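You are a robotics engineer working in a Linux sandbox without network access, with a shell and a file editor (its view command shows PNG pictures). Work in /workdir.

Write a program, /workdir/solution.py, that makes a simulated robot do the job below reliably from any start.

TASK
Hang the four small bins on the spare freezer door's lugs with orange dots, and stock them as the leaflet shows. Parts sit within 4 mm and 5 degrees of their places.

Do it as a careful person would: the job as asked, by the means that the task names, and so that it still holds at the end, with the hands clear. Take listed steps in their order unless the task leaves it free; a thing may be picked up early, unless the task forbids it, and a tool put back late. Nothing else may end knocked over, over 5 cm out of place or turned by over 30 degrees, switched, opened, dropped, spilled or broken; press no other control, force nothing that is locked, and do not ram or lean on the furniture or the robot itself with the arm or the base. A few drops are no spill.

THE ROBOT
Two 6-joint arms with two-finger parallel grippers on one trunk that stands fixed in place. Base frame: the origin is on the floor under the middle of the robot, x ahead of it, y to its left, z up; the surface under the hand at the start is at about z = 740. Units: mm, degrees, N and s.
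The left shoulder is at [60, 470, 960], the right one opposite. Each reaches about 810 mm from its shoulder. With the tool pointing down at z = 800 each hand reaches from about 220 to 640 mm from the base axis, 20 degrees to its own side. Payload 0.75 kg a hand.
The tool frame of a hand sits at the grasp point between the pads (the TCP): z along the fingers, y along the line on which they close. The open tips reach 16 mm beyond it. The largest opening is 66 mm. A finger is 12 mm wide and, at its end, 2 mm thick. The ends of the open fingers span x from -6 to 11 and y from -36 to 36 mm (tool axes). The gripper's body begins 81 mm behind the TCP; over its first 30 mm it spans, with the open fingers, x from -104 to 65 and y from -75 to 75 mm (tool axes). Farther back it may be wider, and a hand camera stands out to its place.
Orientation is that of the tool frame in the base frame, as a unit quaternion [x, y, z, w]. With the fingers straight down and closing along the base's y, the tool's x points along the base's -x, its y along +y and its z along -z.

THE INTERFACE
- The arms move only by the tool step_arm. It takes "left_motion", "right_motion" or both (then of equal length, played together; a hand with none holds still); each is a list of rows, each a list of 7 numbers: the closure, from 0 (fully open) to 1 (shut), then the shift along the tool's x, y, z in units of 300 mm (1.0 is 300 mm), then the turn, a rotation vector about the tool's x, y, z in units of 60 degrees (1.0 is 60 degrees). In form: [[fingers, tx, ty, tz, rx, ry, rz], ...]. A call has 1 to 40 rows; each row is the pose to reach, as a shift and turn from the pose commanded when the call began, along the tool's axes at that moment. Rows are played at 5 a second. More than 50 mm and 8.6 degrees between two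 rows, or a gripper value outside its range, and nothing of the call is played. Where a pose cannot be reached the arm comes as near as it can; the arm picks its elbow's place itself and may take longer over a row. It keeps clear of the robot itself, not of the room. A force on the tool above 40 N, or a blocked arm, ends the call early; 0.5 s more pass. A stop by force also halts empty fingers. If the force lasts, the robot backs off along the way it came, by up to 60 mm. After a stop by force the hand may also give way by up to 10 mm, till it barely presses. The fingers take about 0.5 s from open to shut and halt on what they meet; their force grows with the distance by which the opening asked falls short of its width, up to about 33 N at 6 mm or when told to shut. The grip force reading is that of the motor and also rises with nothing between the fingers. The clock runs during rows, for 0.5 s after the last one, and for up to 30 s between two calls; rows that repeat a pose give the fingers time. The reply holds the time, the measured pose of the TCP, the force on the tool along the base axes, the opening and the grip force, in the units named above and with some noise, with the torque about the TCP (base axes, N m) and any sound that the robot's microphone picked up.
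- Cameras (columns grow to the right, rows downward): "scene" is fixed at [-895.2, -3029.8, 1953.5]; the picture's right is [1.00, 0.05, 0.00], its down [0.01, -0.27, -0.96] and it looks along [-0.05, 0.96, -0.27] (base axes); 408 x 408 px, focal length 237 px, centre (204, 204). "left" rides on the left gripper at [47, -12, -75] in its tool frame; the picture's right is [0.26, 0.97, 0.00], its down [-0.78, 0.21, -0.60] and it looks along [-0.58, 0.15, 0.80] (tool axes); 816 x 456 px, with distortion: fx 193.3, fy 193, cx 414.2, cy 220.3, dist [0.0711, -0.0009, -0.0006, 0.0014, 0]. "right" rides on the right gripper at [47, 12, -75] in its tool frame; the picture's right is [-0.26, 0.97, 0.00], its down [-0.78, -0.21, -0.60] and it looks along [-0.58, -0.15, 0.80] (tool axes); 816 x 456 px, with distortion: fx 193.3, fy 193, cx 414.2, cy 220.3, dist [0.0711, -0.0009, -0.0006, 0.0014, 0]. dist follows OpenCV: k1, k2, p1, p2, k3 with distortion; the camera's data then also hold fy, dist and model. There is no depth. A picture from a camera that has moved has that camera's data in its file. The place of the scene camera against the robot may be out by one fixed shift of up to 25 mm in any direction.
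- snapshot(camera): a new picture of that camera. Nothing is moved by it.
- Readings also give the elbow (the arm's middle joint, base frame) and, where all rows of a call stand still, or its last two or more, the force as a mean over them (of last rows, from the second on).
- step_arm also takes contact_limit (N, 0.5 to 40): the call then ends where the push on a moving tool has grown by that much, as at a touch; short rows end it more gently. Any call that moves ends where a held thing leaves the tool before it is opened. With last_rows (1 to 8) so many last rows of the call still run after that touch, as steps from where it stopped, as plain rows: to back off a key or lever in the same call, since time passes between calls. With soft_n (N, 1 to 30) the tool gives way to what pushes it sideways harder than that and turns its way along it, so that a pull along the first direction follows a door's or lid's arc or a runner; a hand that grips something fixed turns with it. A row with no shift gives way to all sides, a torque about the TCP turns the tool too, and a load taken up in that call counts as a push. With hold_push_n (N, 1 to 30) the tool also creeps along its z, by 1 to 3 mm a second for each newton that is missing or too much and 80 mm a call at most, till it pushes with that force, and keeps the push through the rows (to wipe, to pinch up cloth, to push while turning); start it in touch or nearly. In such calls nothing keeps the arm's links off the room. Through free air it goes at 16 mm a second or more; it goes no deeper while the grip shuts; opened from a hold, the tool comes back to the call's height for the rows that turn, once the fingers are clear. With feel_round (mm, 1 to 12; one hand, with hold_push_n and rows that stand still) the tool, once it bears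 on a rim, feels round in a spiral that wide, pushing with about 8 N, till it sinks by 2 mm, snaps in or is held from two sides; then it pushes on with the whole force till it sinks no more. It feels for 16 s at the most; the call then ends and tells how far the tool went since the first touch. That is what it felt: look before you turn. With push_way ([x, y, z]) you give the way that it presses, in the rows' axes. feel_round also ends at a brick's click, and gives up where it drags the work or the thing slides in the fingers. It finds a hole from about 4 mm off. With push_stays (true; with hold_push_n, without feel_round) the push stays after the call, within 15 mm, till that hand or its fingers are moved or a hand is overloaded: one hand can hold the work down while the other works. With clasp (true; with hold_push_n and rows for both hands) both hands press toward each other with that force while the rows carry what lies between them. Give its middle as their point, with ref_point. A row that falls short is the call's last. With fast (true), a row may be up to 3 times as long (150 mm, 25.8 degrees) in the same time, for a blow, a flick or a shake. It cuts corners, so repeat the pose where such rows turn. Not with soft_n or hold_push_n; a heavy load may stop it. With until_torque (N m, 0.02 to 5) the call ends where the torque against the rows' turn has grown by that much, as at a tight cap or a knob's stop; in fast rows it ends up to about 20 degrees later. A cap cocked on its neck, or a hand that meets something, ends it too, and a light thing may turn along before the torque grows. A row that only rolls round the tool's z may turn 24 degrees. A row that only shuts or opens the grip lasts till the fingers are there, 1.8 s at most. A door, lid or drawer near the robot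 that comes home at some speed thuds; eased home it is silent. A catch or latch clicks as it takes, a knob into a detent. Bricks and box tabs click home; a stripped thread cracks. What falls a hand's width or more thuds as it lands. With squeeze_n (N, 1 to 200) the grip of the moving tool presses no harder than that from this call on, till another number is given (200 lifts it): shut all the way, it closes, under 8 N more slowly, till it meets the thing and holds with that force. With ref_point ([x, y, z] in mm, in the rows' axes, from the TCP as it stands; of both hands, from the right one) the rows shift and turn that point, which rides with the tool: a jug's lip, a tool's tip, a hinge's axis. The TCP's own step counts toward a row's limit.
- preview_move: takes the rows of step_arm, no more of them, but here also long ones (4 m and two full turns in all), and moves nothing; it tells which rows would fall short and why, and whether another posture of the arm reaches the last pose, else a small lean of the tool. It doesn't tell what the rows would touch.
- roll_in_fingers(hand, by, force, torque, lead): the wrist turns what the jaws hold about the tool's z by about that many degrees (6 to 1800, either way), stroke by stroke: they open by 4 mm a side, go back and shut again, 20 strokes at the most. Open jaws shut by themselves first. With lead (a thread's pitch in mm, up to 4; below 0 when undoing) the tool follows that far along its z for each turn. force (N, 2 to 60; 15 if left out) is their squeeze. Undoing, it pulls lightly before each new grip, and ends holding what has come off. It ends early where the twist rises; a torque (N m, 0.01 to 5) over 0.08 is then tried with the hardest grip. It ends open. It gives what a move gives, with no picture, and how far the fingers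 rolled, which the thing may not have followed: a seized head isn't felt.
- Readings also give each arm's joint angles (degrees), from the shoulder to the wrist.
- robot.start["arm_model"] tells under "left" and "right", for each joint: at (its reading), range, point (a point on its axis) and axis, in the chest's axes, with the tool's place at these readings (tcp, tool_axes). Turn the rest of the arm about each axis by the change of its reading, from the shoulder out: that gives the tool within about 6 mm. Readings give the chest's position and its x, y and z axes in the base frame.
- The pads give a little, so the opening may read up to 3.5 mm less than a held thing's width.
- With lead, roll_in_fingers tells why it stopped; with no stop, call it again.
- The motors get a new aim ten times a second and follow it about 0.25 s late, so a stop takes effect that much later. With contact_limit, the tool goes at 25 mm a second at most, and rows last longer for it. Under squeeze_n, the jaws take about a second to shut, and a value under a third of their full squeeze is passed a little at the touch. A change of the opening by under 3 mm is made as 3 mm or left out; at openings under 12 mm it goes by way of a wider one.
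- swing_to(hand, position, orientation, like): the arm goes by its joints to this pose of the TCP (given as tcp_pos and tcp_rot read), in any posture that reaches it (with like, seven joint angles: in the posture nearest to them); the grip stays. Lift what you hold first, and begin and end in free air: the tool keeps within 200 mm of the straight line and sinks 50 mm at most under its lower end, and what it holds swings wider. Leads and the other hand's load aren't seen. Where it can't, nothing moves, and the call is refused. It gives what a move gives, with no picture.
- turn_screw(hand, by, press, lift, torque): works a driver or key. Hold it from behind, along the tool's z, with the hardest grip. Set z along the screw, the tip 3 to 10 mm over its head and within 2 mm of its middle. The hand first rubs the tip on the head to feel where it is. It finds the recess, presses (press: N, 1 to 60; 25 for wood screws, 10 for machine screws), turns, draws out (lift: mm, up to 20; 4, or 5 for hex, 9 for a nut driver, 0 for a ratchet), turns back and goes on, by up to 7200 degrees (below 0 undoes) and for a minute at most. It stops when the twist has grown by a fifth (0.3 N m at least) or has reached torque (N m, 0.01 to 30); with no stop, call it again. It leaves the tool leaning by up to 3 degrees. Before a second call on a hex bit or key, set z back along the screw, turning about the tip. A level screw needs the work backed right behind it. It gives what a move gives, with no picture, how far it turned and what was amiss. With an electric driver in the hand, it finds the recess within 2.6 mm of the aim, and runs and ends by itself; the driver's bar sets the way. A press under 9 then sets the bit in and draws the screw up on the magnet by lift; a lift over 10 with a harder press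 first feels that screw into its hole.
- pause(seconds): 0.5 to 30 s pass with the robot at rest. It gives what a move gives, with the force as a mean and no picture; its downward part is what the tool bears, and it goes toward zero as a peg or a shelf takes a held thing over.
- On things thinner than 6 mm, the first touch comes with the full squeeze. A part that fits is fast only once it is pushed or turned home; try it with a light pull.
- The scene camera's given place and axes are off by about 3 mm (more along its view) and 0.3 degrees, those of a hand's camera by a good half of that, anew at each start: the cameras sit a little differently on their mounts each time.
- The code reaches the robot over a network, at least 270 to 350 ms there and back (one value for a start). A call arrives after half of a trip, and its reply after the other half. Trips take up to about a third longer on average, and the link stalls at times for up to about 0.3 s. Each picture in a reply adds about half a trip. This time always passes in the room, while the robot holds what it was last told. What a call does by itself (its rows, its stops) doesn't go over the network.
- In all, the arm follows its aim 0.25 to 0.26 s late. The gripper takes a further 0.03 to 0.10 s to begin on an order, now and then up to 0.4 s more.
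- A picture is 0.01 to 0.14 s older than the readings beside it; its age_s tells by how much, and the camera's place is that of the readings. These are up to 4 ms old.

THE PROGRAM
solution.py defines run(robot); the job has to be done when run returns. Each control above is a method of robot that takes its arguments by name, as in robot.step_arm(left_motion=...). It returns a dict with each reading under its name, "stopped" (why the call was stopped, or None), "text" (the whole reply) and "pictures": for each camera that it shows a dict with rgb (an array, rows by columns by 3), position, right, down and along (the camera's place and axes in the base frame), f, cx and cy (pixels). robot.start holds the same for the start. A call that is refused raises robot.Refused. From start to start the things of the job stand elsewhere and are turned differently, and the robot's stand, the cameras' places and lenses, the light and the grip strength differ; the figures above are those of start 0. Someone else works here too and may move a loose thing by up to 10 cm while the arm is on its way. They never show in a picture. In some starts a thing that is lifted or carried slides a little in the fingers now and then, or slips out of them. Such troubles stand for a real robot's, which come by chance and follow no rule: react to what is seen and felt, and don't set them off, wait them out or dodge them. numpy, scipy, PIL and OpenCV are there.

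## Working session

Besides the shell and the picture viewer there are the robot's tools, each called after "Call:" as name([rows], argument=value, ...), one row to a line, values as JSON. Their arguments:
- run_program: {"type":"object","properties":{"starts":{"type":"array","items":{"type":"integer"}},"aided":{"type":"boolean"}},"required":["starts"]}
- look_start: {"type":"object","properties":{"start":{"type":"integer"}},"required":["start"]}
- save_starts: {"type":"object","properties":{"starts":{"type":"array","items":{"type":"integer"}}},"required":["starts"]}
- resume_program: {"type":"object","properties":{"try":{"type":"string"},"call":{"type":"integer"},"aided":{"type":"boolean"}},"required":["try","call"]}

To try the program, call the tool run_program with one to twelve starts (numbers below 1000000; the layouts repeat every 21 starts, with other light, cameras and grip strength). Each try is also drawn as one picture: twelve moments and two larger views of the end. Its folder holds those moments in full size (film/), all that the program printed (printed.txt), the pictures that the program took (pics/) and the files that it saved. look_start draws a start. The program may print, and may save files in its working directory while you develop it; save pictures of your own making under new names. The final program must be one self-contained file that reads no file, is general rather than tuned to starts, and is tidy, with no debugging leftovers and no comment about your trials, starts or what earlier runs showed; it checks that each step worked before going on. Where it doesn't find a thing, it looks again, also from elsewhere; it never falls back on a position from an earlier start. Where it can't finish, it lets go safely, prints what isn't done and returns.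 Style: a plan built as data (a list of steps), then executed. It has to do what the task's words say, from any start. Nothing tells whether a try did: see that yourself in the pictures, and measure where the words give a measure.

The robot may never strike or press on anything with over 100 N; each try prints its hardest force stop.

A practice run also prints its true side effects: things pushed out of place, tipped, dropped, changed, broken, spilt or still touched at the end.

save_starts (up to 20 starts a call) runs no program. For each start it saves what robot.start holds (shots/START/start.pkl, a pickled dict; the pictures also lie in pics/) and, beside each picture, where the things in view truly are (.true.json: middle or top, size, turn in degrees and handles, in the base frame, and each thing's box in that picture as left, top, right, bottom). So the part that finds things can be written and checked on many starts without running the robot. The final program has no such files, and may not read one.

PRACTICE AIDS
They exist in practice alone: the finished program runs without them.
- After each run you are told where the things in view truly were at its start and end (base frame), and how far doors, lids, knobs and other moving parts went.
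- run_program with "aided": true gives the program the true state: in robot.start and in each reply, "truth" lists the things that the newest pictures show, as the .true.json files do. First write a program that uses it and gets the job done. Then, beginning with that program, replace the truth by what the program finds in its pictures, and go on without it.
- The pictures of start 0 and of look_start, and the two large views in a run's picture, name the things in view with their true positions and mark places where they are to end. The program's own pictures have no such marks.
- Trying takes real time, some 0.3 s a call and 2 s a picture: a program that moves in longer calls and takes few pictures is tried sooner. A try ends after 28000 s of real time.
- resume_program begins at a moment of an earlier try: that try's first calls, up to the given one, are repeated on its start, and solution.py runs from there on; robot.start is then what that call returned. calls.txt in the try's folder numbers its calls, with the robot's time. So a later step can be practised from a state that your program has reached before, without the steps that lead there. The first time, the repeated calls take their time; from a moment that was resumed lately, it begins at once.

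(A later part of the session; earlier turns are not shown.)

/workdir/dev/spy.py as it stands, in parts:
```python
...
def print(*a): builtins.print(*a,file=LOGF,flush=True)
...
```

```bash
cd /workdir/src; cat i_job.py
```

```text
from h_grasp import *

# --------------------------------------------------------------------- job

# Tool poses (x, y, z, heading, pitch, roll) that show the door's dots from many sides, and the table.
DOOR_LOOKS = {
    "left": [(380, 310, 970, 10, 25, 5), (390, 260, 1090, -55, 45, -85), (430, 240, 1110, -55, 30, -80),
             (450, 290, 990, -70, 30, -70), (440, 30, 1010, 5, 20, 50), (350, 30, 1040, -20, 20, 5),
             (300, 110, 1010, 0, 40, -15), (370, 120, 1090, 5, 70, 85), (500, 110, 960, 10, 60, 20)],
    "right": [(380, -120, 1030, 20, 30, 15), (320, -70, 980, -10, 25, -5), (400, 0, 1090, 25, 40, 35),
              (360, 100, 1080, 45, 40, 15), (460, -20, 1010, 45, 40, -25), (430, 10, 1090, 50, 30, 70),
              (400, -60, 1080, 55, 20, 60), (440, -120, 1030, 85, 25, 80), (420, -200, 1000, 60, 55, 90)]}
TABLE_LOOKS = {
    "left": [(330, 170, 1000, -20, 20, 0), (420, 370, 990, -45, 30, -10), (320, 390, 990, -20, 20, 0)],
    "right": [(310, -30, 960, 20, 30, 0), (440, -150, 970, 55, 30, 20), (370, -170, 1040, 40, 20, 30),
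              (280, -170, 1000, 40, 30, 15)]}
CLOSE_LOOKS = [(-85, 0, 25, 0, 45, 0), (-75, 55, 45, -30, 40, 0), (-75, -55, 45, 30, 40, 0)]    # from a thing's top
SIDESTEPS = [(0, 0, 0), (-20, 90, 30), (-20, -90, 30)]    # of all looks, while something is not found
PARKED = {"left": aim((300, 470, 1130), 0, 0), "right": aim((300, -470, 1130), 0, 0)}
FURNITURE = [block((330, 1000), (-900, 900), (690, TABLE + 14)), block((-200, 200), (-600, 600), (600, 850))]
UNSEEN = [block((590, 800), (-200, 450), (700, 1240)), block((300, 900), (-900, 1000), (700, TABLE + 135))]

# How far a thing may be from where it is thought to be: mm along and degrees about its own axes.
ON_TABLE = (6, 6, 0.7, 0.01, 0.01, 6)
STANDING, FALLEN = (8, 8, 3, 0.01, 0.01, 8), (8, 8, 8, 7, 7, 8)    # from a first guess
ON_DOOR = (6, 5, 2, 0.7, 1.5, 5)
AT_FINGERS = (2, 2, 0.7, 0.3, 0.3, 2)
IN_BIN = (1, 0.5, 0.7)    # the height and the two tilts of goods that stand in a bin
IN_HAND = {BIN: (1.5, 0.3, 1.2, 0.8, 4, 0.7), CAN: (2, 0.5, 3, 2, 5, 2),
           CARTON: (0.8, 1.5, 2, 3, 4, 1), BOX: (0.8, 1.5, 2, 3, 4, 1)}
FAINT, PLAIN = 0.45, 0.55    # shares of its outline that a half hidden and a free standing thing must show
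ALLOWED = 4.0     # mm and degrees that a thing may be off its place
LANDING = {CAN: 1.5, CARTON: 1.5, BOX: 3.0}      # mm from their aim within which goods are let go
TOLERANCE = {CAN: 2.0, CARTON: 2.0, BOX: 2.4}    # mm across the floor from which on they are nudged nearer
PRESS = 8.0       # N beyond a thing's weight under which a fingertip drags it along
NUDGES, TRIES = 8, 18    # at most, for one thing and for one step

Move = collections.namedtuple("Move", "value arm thing pose grasp")
NO_MOVE = Move(-np.inf, None, None, None, None)
DETOUR = {BIN: 8.5, CAN: 5, CARTON: 4, BOX: 4}    # mm of room that setting it down on the way must gain


class Job:
    """What is known of the table and the door, and the skills that change them."""

    def __init__(self, robot, plan):
        self.wanted = collections.Counter(step.shape for step in plan)
        self.troubles = (Trouble, robot.Refused)
        self.arms = [Arm(robot, hand) for hand in ("left", "right")]
        self.door, self.levels, self.things = None, None, []
        self.span, self.grounds = (np.inf, -np.inf), []
        self.sure = False    # whether all things are where they are thought to be

    # ---- the room

    def screens(self, but=None):
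        """The solids that may hide a thing."""
        return ([solid.moved(self.door) for solid in DOOR_BODY]
                + [solid for thing in self.things if thing is not but and thing.shape is not BIN
                   for solid in thing.solids])

    def obstacles(self, arm, but=None):
        """The solids to keep off. Beyond the span of the job's things, clutter is assumed."""
        if not self.things:
            return FURNITURE + UNSEEN
        clutter = [block((330, 1000), ys, (TABLE, TABLE + height)) for margin, height in ((17, 78), (45, 135))
                   for ys in ((-900, self.span[0] - margin), (self.span[1] + margin, 1000))]
        return (FURNITURE + clutter + [solid.moved(self.door) for solid in DOOR_BODY + DOOR_PARTS]
                + [solid for thing in self.things if thing not in (but, arm.held) for solid in thing.solids])

    def leave(self, arm, goal):
        """Take an empty hand to a pose high over the table."""
        solids = self.obstacles(arm)
        if arm.tool[2, 3] < TABLE + 180:
            arm.rise(solids + UNSEEN[1:])
        arm.travel(goal, solids)

    def take_turn(self, arm=None):
        """Park the arms but this one."""
        for other in self.arms:
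            if other is not arm and norm(other.tool[:3, 3] - PARKED[other.hand][:3, 3]) > 40:
                self.leave(other, PARKED[other.hand])

    def is_free(self, arm, goal):
        """Whether an empty hand reaches a pose and has room there."""
        joints = arm.calibration.joints(goal)
        return joint_room(joints) > 0 and arm.clearance(joints, self.obstacles(arm), arm.skin()) > 12

    def tour(self, arm, looks, sidestep):
        """Pictures from those of the looks that are free."""
        self.take_turn(arm)
        views = []
        for look in looks:
            goal = aim(np.add(look[:3], sidestep), *look[3:])
            if self.is_free(arm, goal):
                self.leave(arm, goal)
                if arm.closure < 1:
                    arm.grip(0)
                views.append(arm.look())
        return views

    def calibrate(self, arm):
        """Find the door, calibrate an arm on it, and return the pictures taken."""
        views = []
        for sidestep in SIDESTEPS:
            views += self.tour(arm, DOOR_LOOKS[arm.hand] + TABLE_LOOKS[arm.hand], sidestep)
            with contextlib.suppress(Trouble):
                self.door, self.levels = arm.calibration.settle(views, self.door)
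                return views
        raise Trouble(f"the {arm.hand} camera does not find the door's orange dots")

    def survey(self):
        """Calibrate both arms, and find the door and all loose things."""
        self.find([view for arm in self.arms for view in self.calibrate(arm)])
        if not self.sure:
            self.review()
        self.note_grounds()

    def note_grounds(self):
        """Take the ground under and between the bins, and that of the goods, to be flat: its outline and height."""
        for shapes in [BIN], [CAN, CARTON, BOX]:
            things = [thing for thing in self.things if thing.shape in shapes]
            height = np.median([thing.pose[2, 3] for thing in things] or TABLE)
            points = [apply(thing.pose, thing.shape.skin) * [1, 1, 0] + z * UP
                      for thing in things if abs(thing.pose[2, 3] - height) < 2 for z in (TABLE - 9, TABLE + 120)]
            self.grounds += [(Solid(np.vstack(points)), height)] if points else []

    def find(self, views):
        """Find the loose things anew in the pictures."""
        before = [thing for thing in self.things if not thing.step and thing.stands]
        self.things = [thing for thing in self.things if thing.step]
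        self.search(views, [3], STANDING, before)

    def search(self, views, heights, spread, before=()):
        """Look for the things that are missing at these heights over the table, and where they were before."""
        for shape, count in (self.wanted - collections.Counter(thing.shape for thing in self.things)).items():
            poses = [thing.pose for thing in before if thing.shape is shape]
            for height in heights:
                poses += guesses(shape, views, self.screens(), self.wanted[shape] + 5, TABLE + height)
            fits = [Fit(shape, pose, best_views(views, apply(pose, shape.coat[:, :3]), self.screens()),
                        spread, self.screens()) for pose in poses]
            for fit in sorted(fits, key=lambda fit: -fit.edges * fit.colour):
                others = [solid for thing in self.things for solid in thing.solids]
                inner = apply(fit.pose, shape.skin - 1.5 * unit(shape.skin - shape.middle[:3, 3]))
                if count and fit.edges > 0.6 and least_gap(inner, others) > -0.7:
                    self.things.append(Thing(shape, fit.pose))
                    count -= 1
        for thing in self.things:
            ys = apply(thing.pose, thing.shape.skin)[:, 1]
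            self.span = min(self.span[0], ys.min()), max(self.span[1], ys.max())
        self.sure = len(self.things) == self.wanted.total()

    def review(self):
        """Look over the table again, from more and more places until all things are found.

        What is missing even then may have fallen on a tray's rim or on another thing.
        """
        views = []
        for sidestep in SIDESTEPS:
            views += [view for arm in self.arms for view in self.tour(arm, TABLE_LOOKS[arm.hand], sidestep)]
            self.find(views)
            if self.sure:
                return
        self.search(views, [8, 25, 45, 63], FALLEN)
        self.sure = True

    def standing(self, thing):
        """The pose of goods that stand on their bin's floor, where they were last seen."""
        middle = shift((self.place_of(thing.step) @ thing.shape.middle)[:3, 3] - self.miss(thing))
        return middle @ turn("y", -SLOPE) @ turn("z", heading_of(thing.pose)) @ inv(thing.shape.middle)

    def measure(self, arm, thing, spread, views=(), least=FAINT):
        """Look at a thing from where the arm is, note its pose, and return how far that has changed."""
        views, shape, pivot = views or [arm.look()], thing.shape, None
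        if thing is arm.held:
            thing.pose, shape = arm.tool @ arm.hold, shape.gripped
            pivot = thing.pose @ shift(apply(inv(arm.hold), PADS))
        elif thing.step and shape is not BIN:
            thing.pose, spread = self.standing(thing), spread[:2] + IN_BIN + spread[5:]
        spread = np.multiply(spread, [1] * 5 + [bool(shape.symmetry) or 0.01])
        fit = Fit(shape, thing.pose, views, spread, self.screens(thing), pivot)
        if fit.edges < 0.6 or shape.apart(thing.pose, fit.pose) > 3:
            wider = Fit(shape, thing.pose, views, 2.5 * spread, self.screens(thing), pivot)
            fit = wider if wider.edges > fit.edges + 0.06 else fit
        if fit.edges < least:
            raise Trouble(f"the {shape.name} is not where it should be")
        change, thing.pose = shape.apart(thing.pose, fit.pose), fit.pose
        thing.seen = thing is not arm.held
        if thing is arm.held:
            arm.hold = inv(arm.tool) @ fit.pose
        return change

    def glance(self, *arguments, **options):
        """Measure a thing if it shows well enough, and else keep to what is known."""
        try:
            return self.measure(*arguments, **options)
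        except Trouble:
            return 0.0

    def inspect(self, thing):
        """Look for a thing on the door from more and more sides. If it is not there, it is lost."""
        top, views = apply(thing.pose, thing.shape.size * UP), []
        for arm in sorted(self.arms, key=lambda arm: norm(arm.tool[:3, 3] - top)):
            views += self.tour(arm, CLOSE_LOOKS, top)
            with contextlib.suppress(Trouble):
                if views:
                    self.measure(arm, thing, ON_DOOR, views)
                    return
        self.things.remove(thing)
        raise Trouble(f"the {thing.shape.name} is not on the door")

    # ---- choosing

    def best_way(self, arm, solids, hold, opening, ways):
        """The value of the roomiest way for a thing held so, and that way."""
        tools = np.array([way.poses[::-1] for way in ways]) @ inv(hold)
        value, index = arm.easiest(np.concatenate([tools, tools[:, :1] @ LEAVING], axis=1),
                                   np.array([way.cost for way in ways]), solids, opening, -3 if arm.held else 0)
        return value, None if index is None else ways[index]

    def endings(self, thing, grasps, ways):
        """The arms and grasps with which a thing can go one of the ways, best first."""
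        found = []
        for arm in self.arms:
            solids = self.obstacles(arm, thing)
            for grasp in grasps[thing.shape]:
                value, way = self.best_way(arm, solids, inv(grasp.lifted), grasp.going, ways)
                if way:
                    found.append((value - grasp.cost, arm, grasp, way))
        return sorted(found, key=lambda ending: -ending[0])

    def best_move(self, thing, poses, endings, worth=-np.inf):
        """The best move, if it beats that worth, that takes a thing from one of the poses to one of the endings."""
        best, poses = NO_MOVE, np.vstack([twins(thing.shape, pose) for pose in poses])
        solids = {arm: self.obstacles(arm, thing) for arm in self.arms}
        lift, least = (0, -0.5) if thing.step else (25, 2.5)
        for value, arm, grasp, way in endings:
            if value <= worth:
                break
            tools = poses @ grasp.pose
            swing = abs(arm.calibration.joints(tools) - arm.calibration.joints(way.poses[0] @ grasp.pose))
            ease, index = arm.easiest(np.stack([tools, tools @ BACK_OFF, shift(0, 0, lift) @ tools], axis=1),
                                      0.012 * np.nansum(swing, axis=1), solids[arm], grasp.coming, least)
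            if value + 0.8 * (ease - AMPLE) > worth:
                worth = value + 0.8 * (ease - AMPLE)
                best = Move(worth, arm, thing, poses[index], grasp)
        return best

    def staging_poses(self, thing):
        """Free poses on the flat ground that things have stood on."""
        others = [solid for other in self.things if other is not thing for solid in other.solids]
        turns = turn("z", (0, -20, 20, -40, -60) if thing.shape.symmetry else (0,))
        poses = []
        for ground, height in self.grounds:
            xs, ys, _ = map(np.arange, ground.corners.min(axis=0), ground.corners.max(axis=0), (14, 24, 1))
            poses += [pose for x, y in itertools.product(xs, ys) for pose in shift(x, y, height) @ turns
                      if ground.gap(apply(pose, thing.shape.skin)).max() < 3
                      and least_gap(apply(pose, thing.shape.skin), others, 13) > 12]
        return poses

    def choose(self, things, ways):
        """A move of one of the things toward its place, and the ways for that move.

        A thing that is awkward to take straight there is first set down where it is easier to take.
        """
        endings = self.endings(things[0], CARRYING, ways)
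        best = max((self.best_move(thing, [thing.pose], endings) for thing in things), key=lambda move: move.value)
        worth, chosen, detour = best.value, ways, DETOUR[things[0].shape]
        for thing in things if endings and worth < endings[0][0] - detour else ():
            poses = self.staging_poses(thing)
            for _ in range(4):
< truncated lines 272-346 >
....poses[-1]) @ way.poses[-1])) < 1]
        for pose in way.poses[1:-2]:
            self.steer(arm, pose, 1.8)
        for count in range(6):
            arm.load = -thing.shape.weight * UP
            self.steer(arm, way.poses[-2], 1.5)
            if thing.step:
                if self.glance(arm, thing, IN_HAND[thing.shape]) > 1.5:
                    way = self.way_for(arm, ways)
                self.steer(arm, way.poses[-2], 0.9)
            arm.glide(shift(offset) @ way.poses[-1] @ inv(arm.hold), speed=4, free=False)
            arm.bear(0 * UP)
            if thing.step:
                self.glance(arm, thing, IN_HAND[thing.shape])
            miss = (way.poses[-1] - arm.tool @ arm.hold)[:3, 3]
            if norm(miss * [0.6, 1, 0.5]) < (LANDING[thing.shape] + 0.2 * count if thing.step else 4):
                break
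            offset = np.clip(offset + 0.6 * miss, -3, 3)
        if abs(miss[2]) > 8:
            raise Trouble(f"the {thing.shape.name} does not go down")
        self.let_go(arm, way.rest)

    def hang(self, arm, place):
        """Lead the bin in by the corner that is held, feel for the rib, push it home and lower it."""
        side, opening = np.sign(inv(arm.hold)[1, 3]), arm.opening

        def pose(near, far, across=0.0, height=RAISED):
            yaw = np.degrees(np.arctan2(side * (far - near), 176))
            return place @ shift((near + far) / 2 + 36, side * across, height) @ turn("z", yaw) @ shift(-36, 0, 0)

        def push(*poses):
            arm.glide(*(pose @ inv(arm.hold) for pose in poses), speed=5, free=False)
            if (inv(poses[-1]) @ arm.tool @ arm.hold)[0, 3] < -8 or arm.opening > opening + 0.25:
                raise Trouble("the bin catches on the door")

        self.steer(arm, pose(-39, -50, -3))
        push(pose(-26, -38, -3), pose(-26, -38, 3))
        push(pose(-25, -25, 2))
        self.glance(arm, arm.held, IN_HAND[BIN])
        self.steer(arm, pose(-24, -24, 1), 1.5, heights=0.7)
        push(pose(-5, -5))
        self.glance(arm, arm.held, IN_HAND[BIN])
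        self.steer(arm, pose(-3, -3, side * DRIFT))
        push(pose(1.5, 2.5, side * DRIFT))
        push(pose(1.5, 2.5, side * DRIFT, -2))
        arm.bear(0 * UP)
        self.let_go(arm, place)

    def let_go(self, arm, rest):
        """Open the fingers as far as there is room, draw back, and look for the thing at its rest pose."""
        thing = arm.held
        wider = [opening for opening in arm.grasp.going + np.array([3, 6]) if opening <= FULL_OPENING
                 and arm.clearance(arm.joints, self.obstacles(arm), hand_skin(opening)) > 2]
        arm.grip(max(wider, default=arm.grasp.going), rows=5)
        arm.held, thing.pose = None, rest
        arm.withdraw(arm.tool @ BACK_OFF, 8)
        self.check(arm, thing)

    def check(self, arm, thing):
        """See where a thing has come to rest, and its neighbours too."""
        views, top = [arm.look()], apply(thing.pose, thing.shape.size * UP)
        if thing.step and thing.shape is CAN and views[0].pose[2, 3] < top[2] + 30:    # its lid tells its place best
            views = self.tour(arm, CLOSE_LOOKS, top) or views
        self.measure(arm, thing, ON_DOOR if thing.step else ON_TABLE, views)
        for other in self.things:
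            if other is not thing and other.shape is thing.shape and norm((other.pose - thing.pose)[:3, 3]) < 100:
                self.glance(arm, other, AT_FINGERS, views, least=0.7)

    def clear_hands(self):
        """Back out of a trouble, and put what is held down on the table.

        What has slipped out at the door may lie in its place, and will be looked for there first.
        """
        for arm in self.arms:
            thing = arm.held
            if thing:
                arm.grip(0, thing.shape.squeeze, rows=7)
                if arm.grips(thing.shape):
                    thing.step = None
                else:
                    arm.held, thing.seen = None, False
                    thing.pose = self.place_of(thing.step) if thing.step else thing.pose
            arm.load = (-arm.held.shape.weight if arm.held else 0) * UP
            if arm.trail and not arm.held and arm.grasp:
                arm.grip(arm.grasp.going)
            arm.retrace()
            if arm.held:
                arm.rise(self.obstacles(arm))
                self.glance(arm, thing, IN_HAND[thing.shape])
                way = self.way_for(arm, [
                    way._replace(cost=0.01 * norm(pose[:3, 3] - thing.pose[:3, 3]) + 5 * (pose is thing.home))
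                    for pose in [thing.home] + self.staging_poses(thing) for way in ways_down(thing.shape, pose)])
                arm.travel(way.poses[0] @ inv(arm.hold), self.obstacles(arm))
                self.set_down(arm, way)

    # ---- the steps

    def place_of(self, step):
        """The pose at which the step's thing is to end."""
        height = LUG_HEIGHTS[self.levels[step.column][step.level]] - HOOK_HEIGHT
        place = self.door @ shift(BIN_DEPTH, COLUMNS[step.column], height)
        if step.shape is BIN:
            return place
        holder = min((thing.pose for thing in self.things if thing.shape is BIN),
                     key=lambda pose: norm(pose[:3, 3] - place[:3, 3]))
        return place @ shift(0, step.across + np.clip(0.6 * (inv(place) @ holder)[1, 3], -1.5, 1.5), FLOOR)

    def bring(self, step, setbacks):
        """Take a loose thing to the step's place, or nearer to it."""
        if not self.sure:
            self.review()
        place = self.place_of(step)
        outward = np.sign(step.across) * (step.shape is CARTON)    # no finger fits between cartons to part them
        ways = ways_in(step.shape, place @ shift(0, outward, 0), setbacks)
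        loose = [thing for thing in self.things if thing.shape is step.shape and not thing.step]
        if not loose:
            raise Trouble(f"no loose {step.shape.name} is in sight")
        top = max(thing.pose[2, 3] for thing in loose)    # one may lie on another
        move, chosen = self.choose([thing for thing in loose if thing.pose[2, 3] > top - 15], ways)
        self.pick(move, 25)
        way = self.carry(move.arm, chosen)
        move.thing.step = step if chosen is ways else None
        if move.thing.step and step.shape is BIN:
            self.hang(move.arm, place)
        else:
            self.set_down(move.arm, way, chosen)

    def miss(self, thing):
        """The level shift that would bring a thing's middle to its place."""
        return ((self.place_of(thing.step) - thing.pose) @ thing.shape.middle)[:3, 3] * [1, 1, 0]

    def askew(self, thing):
        """The turn, in degrees, that would square a pack with its place."""
        return thing.shape.symmetry and (heading_of(inv(thing.pose) @ self.place_of(thing.step)) + 90) % 180 - 90

    def wants_nudge(self, thing):
        error = max(norm(self.miss(thing)), 0.75 * abs(self.askew(thing)))
        return thing.nudges < NUDGES and error > TOLERANCE[thing.shape] + 0.2 * thing.nudges

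    def reach_for(self, thing, spot, touches, away, stroke):
        """Bring shut fingertips to a spot beside the middle of a thing's top; return the arm and its pose there."""
        def at_spot():
            return shift(apply(thing.pose, thing.shape.size * UP) + spot)

        tools, costs = map(np.array, zip(*touches))
        solids, touching = self.obstacles(self.arms[0]), at_spot() @ tools
        runs = np.stack([touching, shift(1.4 * min(norm(self.miss(thing)), 5) * stroke) @ touching,
                         shift(away) @ touching, shift(away) @ touching @ BACK_OFF], axis=1)
        free = [least_gap(apply(run[-1], hand_skin(FULL_OPENING)), solids) > 4 for run in runs]
        choices = [(*arm.easiest(runs[free], costs[free], self.obstacles(arm, thing),
                                 opening=0, least=1, bend=STRETCHED), arm) for arm in self.arms]
        _, index, arm = max(choices, key=lambda choice: choice[0])
        if index is None:
            raise Trouble(f"no fingertip reaches the {thing.shape.name}")
        self.take_turn(arm)
        arm.grasp = None
        arm.grip(0)
        arm.travel(runs[free][index, -1], solids)
        arm.grip(FULL_OPENING, rows=5)
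        self.measure(arm, thing, ON_DOOR)
        goal, thing.seen = at_spot() @ tools[free][index], False
        arm.grip(0, rows=5)
        arm.glide(shift(away) @ goal)
        arm.settle(shift(away) @ goal, TIPS, 1.2, heights=0.7)
        arm.glide(goal, speed=3, free=False)
        return arm, goal

    def shove(self, thing, way):
        """Push a thing along and square: inward low on its front, else with a slanting finger on its top's edge."""
        toward, reach = way, thing.shape.size[0] / 2
        if thing.shape.symmetry:
            axis = abs(way @ thing.pose[:3, :2]).argmax()
            toward = unit(thing.pose[:3, axis] * [1, 1, 0]) * np.sign(way @ thing.pose[:3, axis])
            reach = thing.shape.size[axis] / 2
        depth, away, stroke = 2.5, 7 * UP, 0.3 * toward - 0.25 * UP
        if toward[0] > 0.7:
            depth, away, stroke = thing.shape.size[2] - RIM[1] - 6, -6 * toward, 0.7 * toward
        arm, goal = self.reach_for(thing, -reach * toward, shoves(toward, depth), away, stroke)
        for _ in range(8):
            left, askew = self.miss(thing) @ toward, self.askew(thing)
            left = max(left, min(abs(askew) - 1, left + 2.5))
            if left < 1:
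                break
            goal = shift(min(left, 4) * stroke) @ goal
            arm.glide(shift(np.clip(4 * askew, -9, 9) * np.cross(toward, UP)) @ goal, speed=3, free=False)
            self.measure(arm, thing, AT_FINGERS)
            thing.seen = False
        return arm, away

    def drag(self, thing, way):
        """Draw a thing along under the fingertips."""
        arm, _ = self.reach_for(thing, -UP, presses(way), 7 * UP, way)
        move, press = self.miss(thing), PRESS + thing.shape.weight + min(thing.nudges, 4)
        if move @ way > 1.5:
            arm.draw(move + thing.slack * way, press, 0.2 * (press + thing.shape.weight))
            thing.pose = shift(0.7 * move) @ thing.pose
        return arm, 7 * UP

    def nudge(self, thing):
        """Move goods that stand off their place. Cartons are too low for the pads to reach their tops."""
        miss = self.miss(thing)
        depth_first = norm(miss) < TOLERANCE[thing.shape] or thing.shape is CARTON and abs(miss[0]) > 1.7
        way = unit(np.array([miss[0] + 1, 0, 0]) if depth_first else miss)
        shoved = way[0] > 0.7 or thing.shape is CARTON or abs(self.askew(thing)) > 3
        thing.nudges += 1
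        arm, away = (self.shove if shoved else self.drag)(thing, way)
        arm.glide(shift(1.4 * away) @ arm.tool, speed=4)
        arm.withdraw(arm.tool @ BACK_OFF, 10)
        arm.grip(FULL_OPENING, rows=5)
        self.check(arm, thing)
        thing.slack = np.clip(thing.slack + min(self.miss(thing) @ way, 2.5), 0, 5)

    def rehang(self, thing):
        """Lift a bin that hangs badly off its lugs and hang it again, unless it is stocked."""
        place = self.place_of(thing.step)
        if any(other is not thing and norm(other.pose[:3, 3] - place[:3, 3]) < 80 for other in self.things):
            return False
        move = self.best_move(thing, [thing.pose], self.endings(thing, UNHOOKING, [Way([place], place, 0)]))
        if move is not NO_MOVE:
            self.pick(move, RAISED + place[2, 3] - thing.pose[2, 3])
            self.hang(move.arm, place)
        return move is not NO_MOVE

    def error(self, step):
        """How far the step's thing was seen from its place, in mm or degrees; and that thing."""
        for thing in self.things:
            if thing.step is step:
                place = self.place_of(step)
                if step.shape is BIN:    # at its right height, the ribs and lugs leave it no play to speak of
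                    place = place @ shift(np.clip((inv(place) @ thing.pose)[:3, 3], (-2.5, -4, 0), (2.5, 4, 0)))
                    return step.shape.apart(thing.pose, place), thing
                return max(norm(self.miss(thing)), abs(self.askew(thing))), thing
        return np.inf, None

    def perform(self, step):
        """Work on a step until a look shows that it is done."""
        setbacks = collections.Counter()
        for _ in range(TRIES):
            try:
                self.clear_hands()
                error, thing = self.error(step)
                if not thing:
                    self.bring(step, setbacks.total())
                elif not thing.seen:
                    self.inspect(thing)
                elif step.shape is BIN:
                    if error < ALLOWED or not self.rehang(thing):
                        break
                elif self.wants_nudge(thing):
                    self.nudge(thing)
                else:
                    break
            except self.troubles as trouble:
                print(f"To {step.words}: {trouble}.")
                self.sure = False
                setbacks[str(trouble)] += 1
                if setbacks[str(trouble)] > 5:
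                    break
        if self.error(step)[0] > ALLOWED * (1.5 if step.shape is BIN else 3):
            raise Trouble(f"could not {step.words}")

    def finish(self):
        """Leave both hands empty, open and clear."""
        with contextlib.suppress(*self.troubles):
            self.clear_hands()
        for arm in self.arms:
            if not arm.held:
                with contextlib.suppress(*self.troubles):
                    self.leave(arm, PARKED[arm.hand])
                    arm.grip(FULL_OPENING)


LEFT, RIGHT = LOWER, UPPER = 0, 1
Step = collections.namedtuple("Step", "words shape column level across")
PLAN = [
    Step("hang the lower left bin", BIN, LEFT, LOWER, 0),
    Step("hang the lower right bin", BIN, RIGHT, LOWER, 0),
    Step("stand the left can in the lower left bin", CAN, LEFT, LOWER, 56.5),
    Step("stand the middle can in the lower left bin", CAN, LEFT, LOWER, 0),
    Step("stand the right can in the lower left bin", CAN, LEFT, LOWER, -56.5),
    Step("stand the left carton in the lower right bin", CARTON, RIGHT, LOWER, 42),
    Step("stand the right carton in the lower right bin", CARTON, RIGHT, LOWER, -42),
    Step("hang the upper left bin", BIN, LEFT, UPPER, 0),
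    Step("hang the upper right bin", BIN, RIGHT, UPPER, 0),
    Step("stand the box in the upper left bin", BOX, LEFT, UPPER, 0),
]


def run(robot):
    job = Job(robot, PLAN)
    try:
        job.survey()
        for count, step in enumerate(PLAN):
            job.perform(step)
            for earlier in PLAN[:count]:
                job.perform(earlier)
    except job.troubles as trouble:
        print(f"Giving up: {trouble}.")
    job.finish()
    undone = [step.words for step in PLAN if job.error(step)[0] > ALLOWED]
    print("Not done: " + "; ".join(undone) + "." if undone else "All bins are hung and stocked.")
```

```bash
cd /workdir; sed -n 268,350p src/i_job.py; python3 -c "import solution; print('ok')"; python3 -m pyflakes solution.py 2>/dev/null | head; grep -n -i "truth\|debug\|pickle\|open(" solution.py; cp solution.py sol_final_v3.py; cp -r src src_v16
```

```text
        worth, chosen, detour = best.value, ways, DETOUR[things[0].shape]
        for thing in things if endings and worth < endings[0][0] - detour else ():
            poses = self.staging_poses(thing)
            for _ in range(4):
                later = self.best_move(thing, poses, endings, worth + detour) if poses else NO_MOVE
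                if later is NO_MOVE:
                    break
                down = ways_down(thing.shape, later.pose)
                move = self.best_move(thing, [thing.pose], self.endings(thing, PASSING, down), worth)
                both = min(later.value - detour, move.value) - 0.1 * (AMPLE - move.value)
                if both > worth:
                    best, worth, chosen = move, both, down
                poses = [pose for pose in poses if thing.shape.apart(pose, later.pose) > 50]
        if best is NO_MOVE:
            raise Trouble(f"no arm can bring a {things[0].shape.name} to its place")
        return best, chosen

    # ---- handling

    def pick(self, move, lift):
        """Look at the thing, grasp it, lift it by so many mm and see how it sits in the fingers."""
        arm, thing, grasp = move.arm, move.thing, move.grasp
        self.take_turn(arm)
        thing.pose, arm.grasp = move.pose, grasp
        arm.grip(grasp.coming)
        start, views = thing.pose @ grasp.pose @ BACK_OFF, []
        for height in (45, 0) if edge_on(thing.shape, grasp) and self.is_free(arm, shift(0, 0, 45) @ start) else (0,):
            arm.travel(shift(0, 0, height) @ start, self.obstacles(arm))
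            views.append(arm.look())
        if self.measure(arm, thing, ON_TABLE if thing.stands else ON_DOOR, views, FAINT if thing.step else PLAIN) > 8:
            raise Trouble(f"the {thing.shape.name} has moved")
        arm.settle(thing.pose @ grasp.pose @ BACK_OFF, tolerance=2)
        if thing.shape is BIN:    # from above, as the fingers pass close over the front rim
            arm.glide(shift(0, 0, 4) @ thing.pose @ grasp.pose, thing.pose @ grasp.pose)
        else:
            arm.glide(thing.pose @ grasp.pose)
            self.glance(arm, thing, AT_FINGERS)
        arm.settle(thing.pose @ grasp.pose, heights=0.7)
        arm.grip(0, thing.shape.squeeze, rows=7)
        if not arm.grips(thing.shape):
            raise Trouble(f"the fingers missed the {thing.shape.name}")
        if thing.shape is BIN and self.measure(arm, thing, AT_FINGERS) > 3.5:
            raise Trouble("the fingers have pushed the bin aside")
        arm.held, arm.hold = thing, inv(arm.tool) @ thing.pose @ grasp.pose @ inv(grasp.lifted)
        if not thing.step:
            thing.home = thing.pose
        arm.load = -thing.shape.weight * UP
        arm.withdraw(shift(0, 0, lift) @ arm.tool, 6)
        self.measure(arm, thing, IN_HAND[thing.shape])

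    def way_for(self, arm, ways):
        """The best of the ways for the thing as it now sits in the hand."""
        _, way = self.best_way(arm, self.obstacles(arm), arm.hold, arm.grasp.going, ways)
        if not way:
            raise Trouble(f"the {arm.held.shape.name} sits badly in the fingers")
        return way

    def carry(self, arm, ways):
        """Bring the held thing to the start of a way, and return that way."""
        arm.rise(self.obstacles(arm))
        for _ in range(3):
            way = self.way_for(arm, ways)
            arm.travel(way.poses[0] @ inv(arm.hold), self.obstacles(arm))
            if self.measure(arm, arm.held, IN_HAND[arm.held.shape]) < 3:
                return way
            if edge_on(arm.held.shape, arm.grasp):
                break
        raise Trouble(f"the {arm.held.shape.name} slides in the fingers")

    def steer(self, arm, pose, tolerance=1.0, heights=0.3):
        """Bring the held thing to a pose."""
        goal = pose @ inv(arm.hold)
        arm.glide(goal, speed=8)
        arm.settle(goal, arm.hold[:3, 3], tolerance, heights)

    def set_down(self, arm, way, ways=()):
        """Aim the held thing just over the floor and lower it, again and again until it lands well; let it go."""
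        thing, offset = arm.held, -0.5 * UP
        ways = [other for other in ways if abs(heading_of(inv(other.poses[-1]) @ way.poses[-1])) < 1]
        for pose in way.poses[1:-2]:
            self.steer(arm, pose, 1.8)
        for count in range(6):
            arm.load = -thing.shape.weight * UP
ok
1048:        def is_open(a, b):
1055:        if is_open(start, goal):
1069:                if (a, b) not in checked and not is_open(nodes[a], nodes[b]):
```

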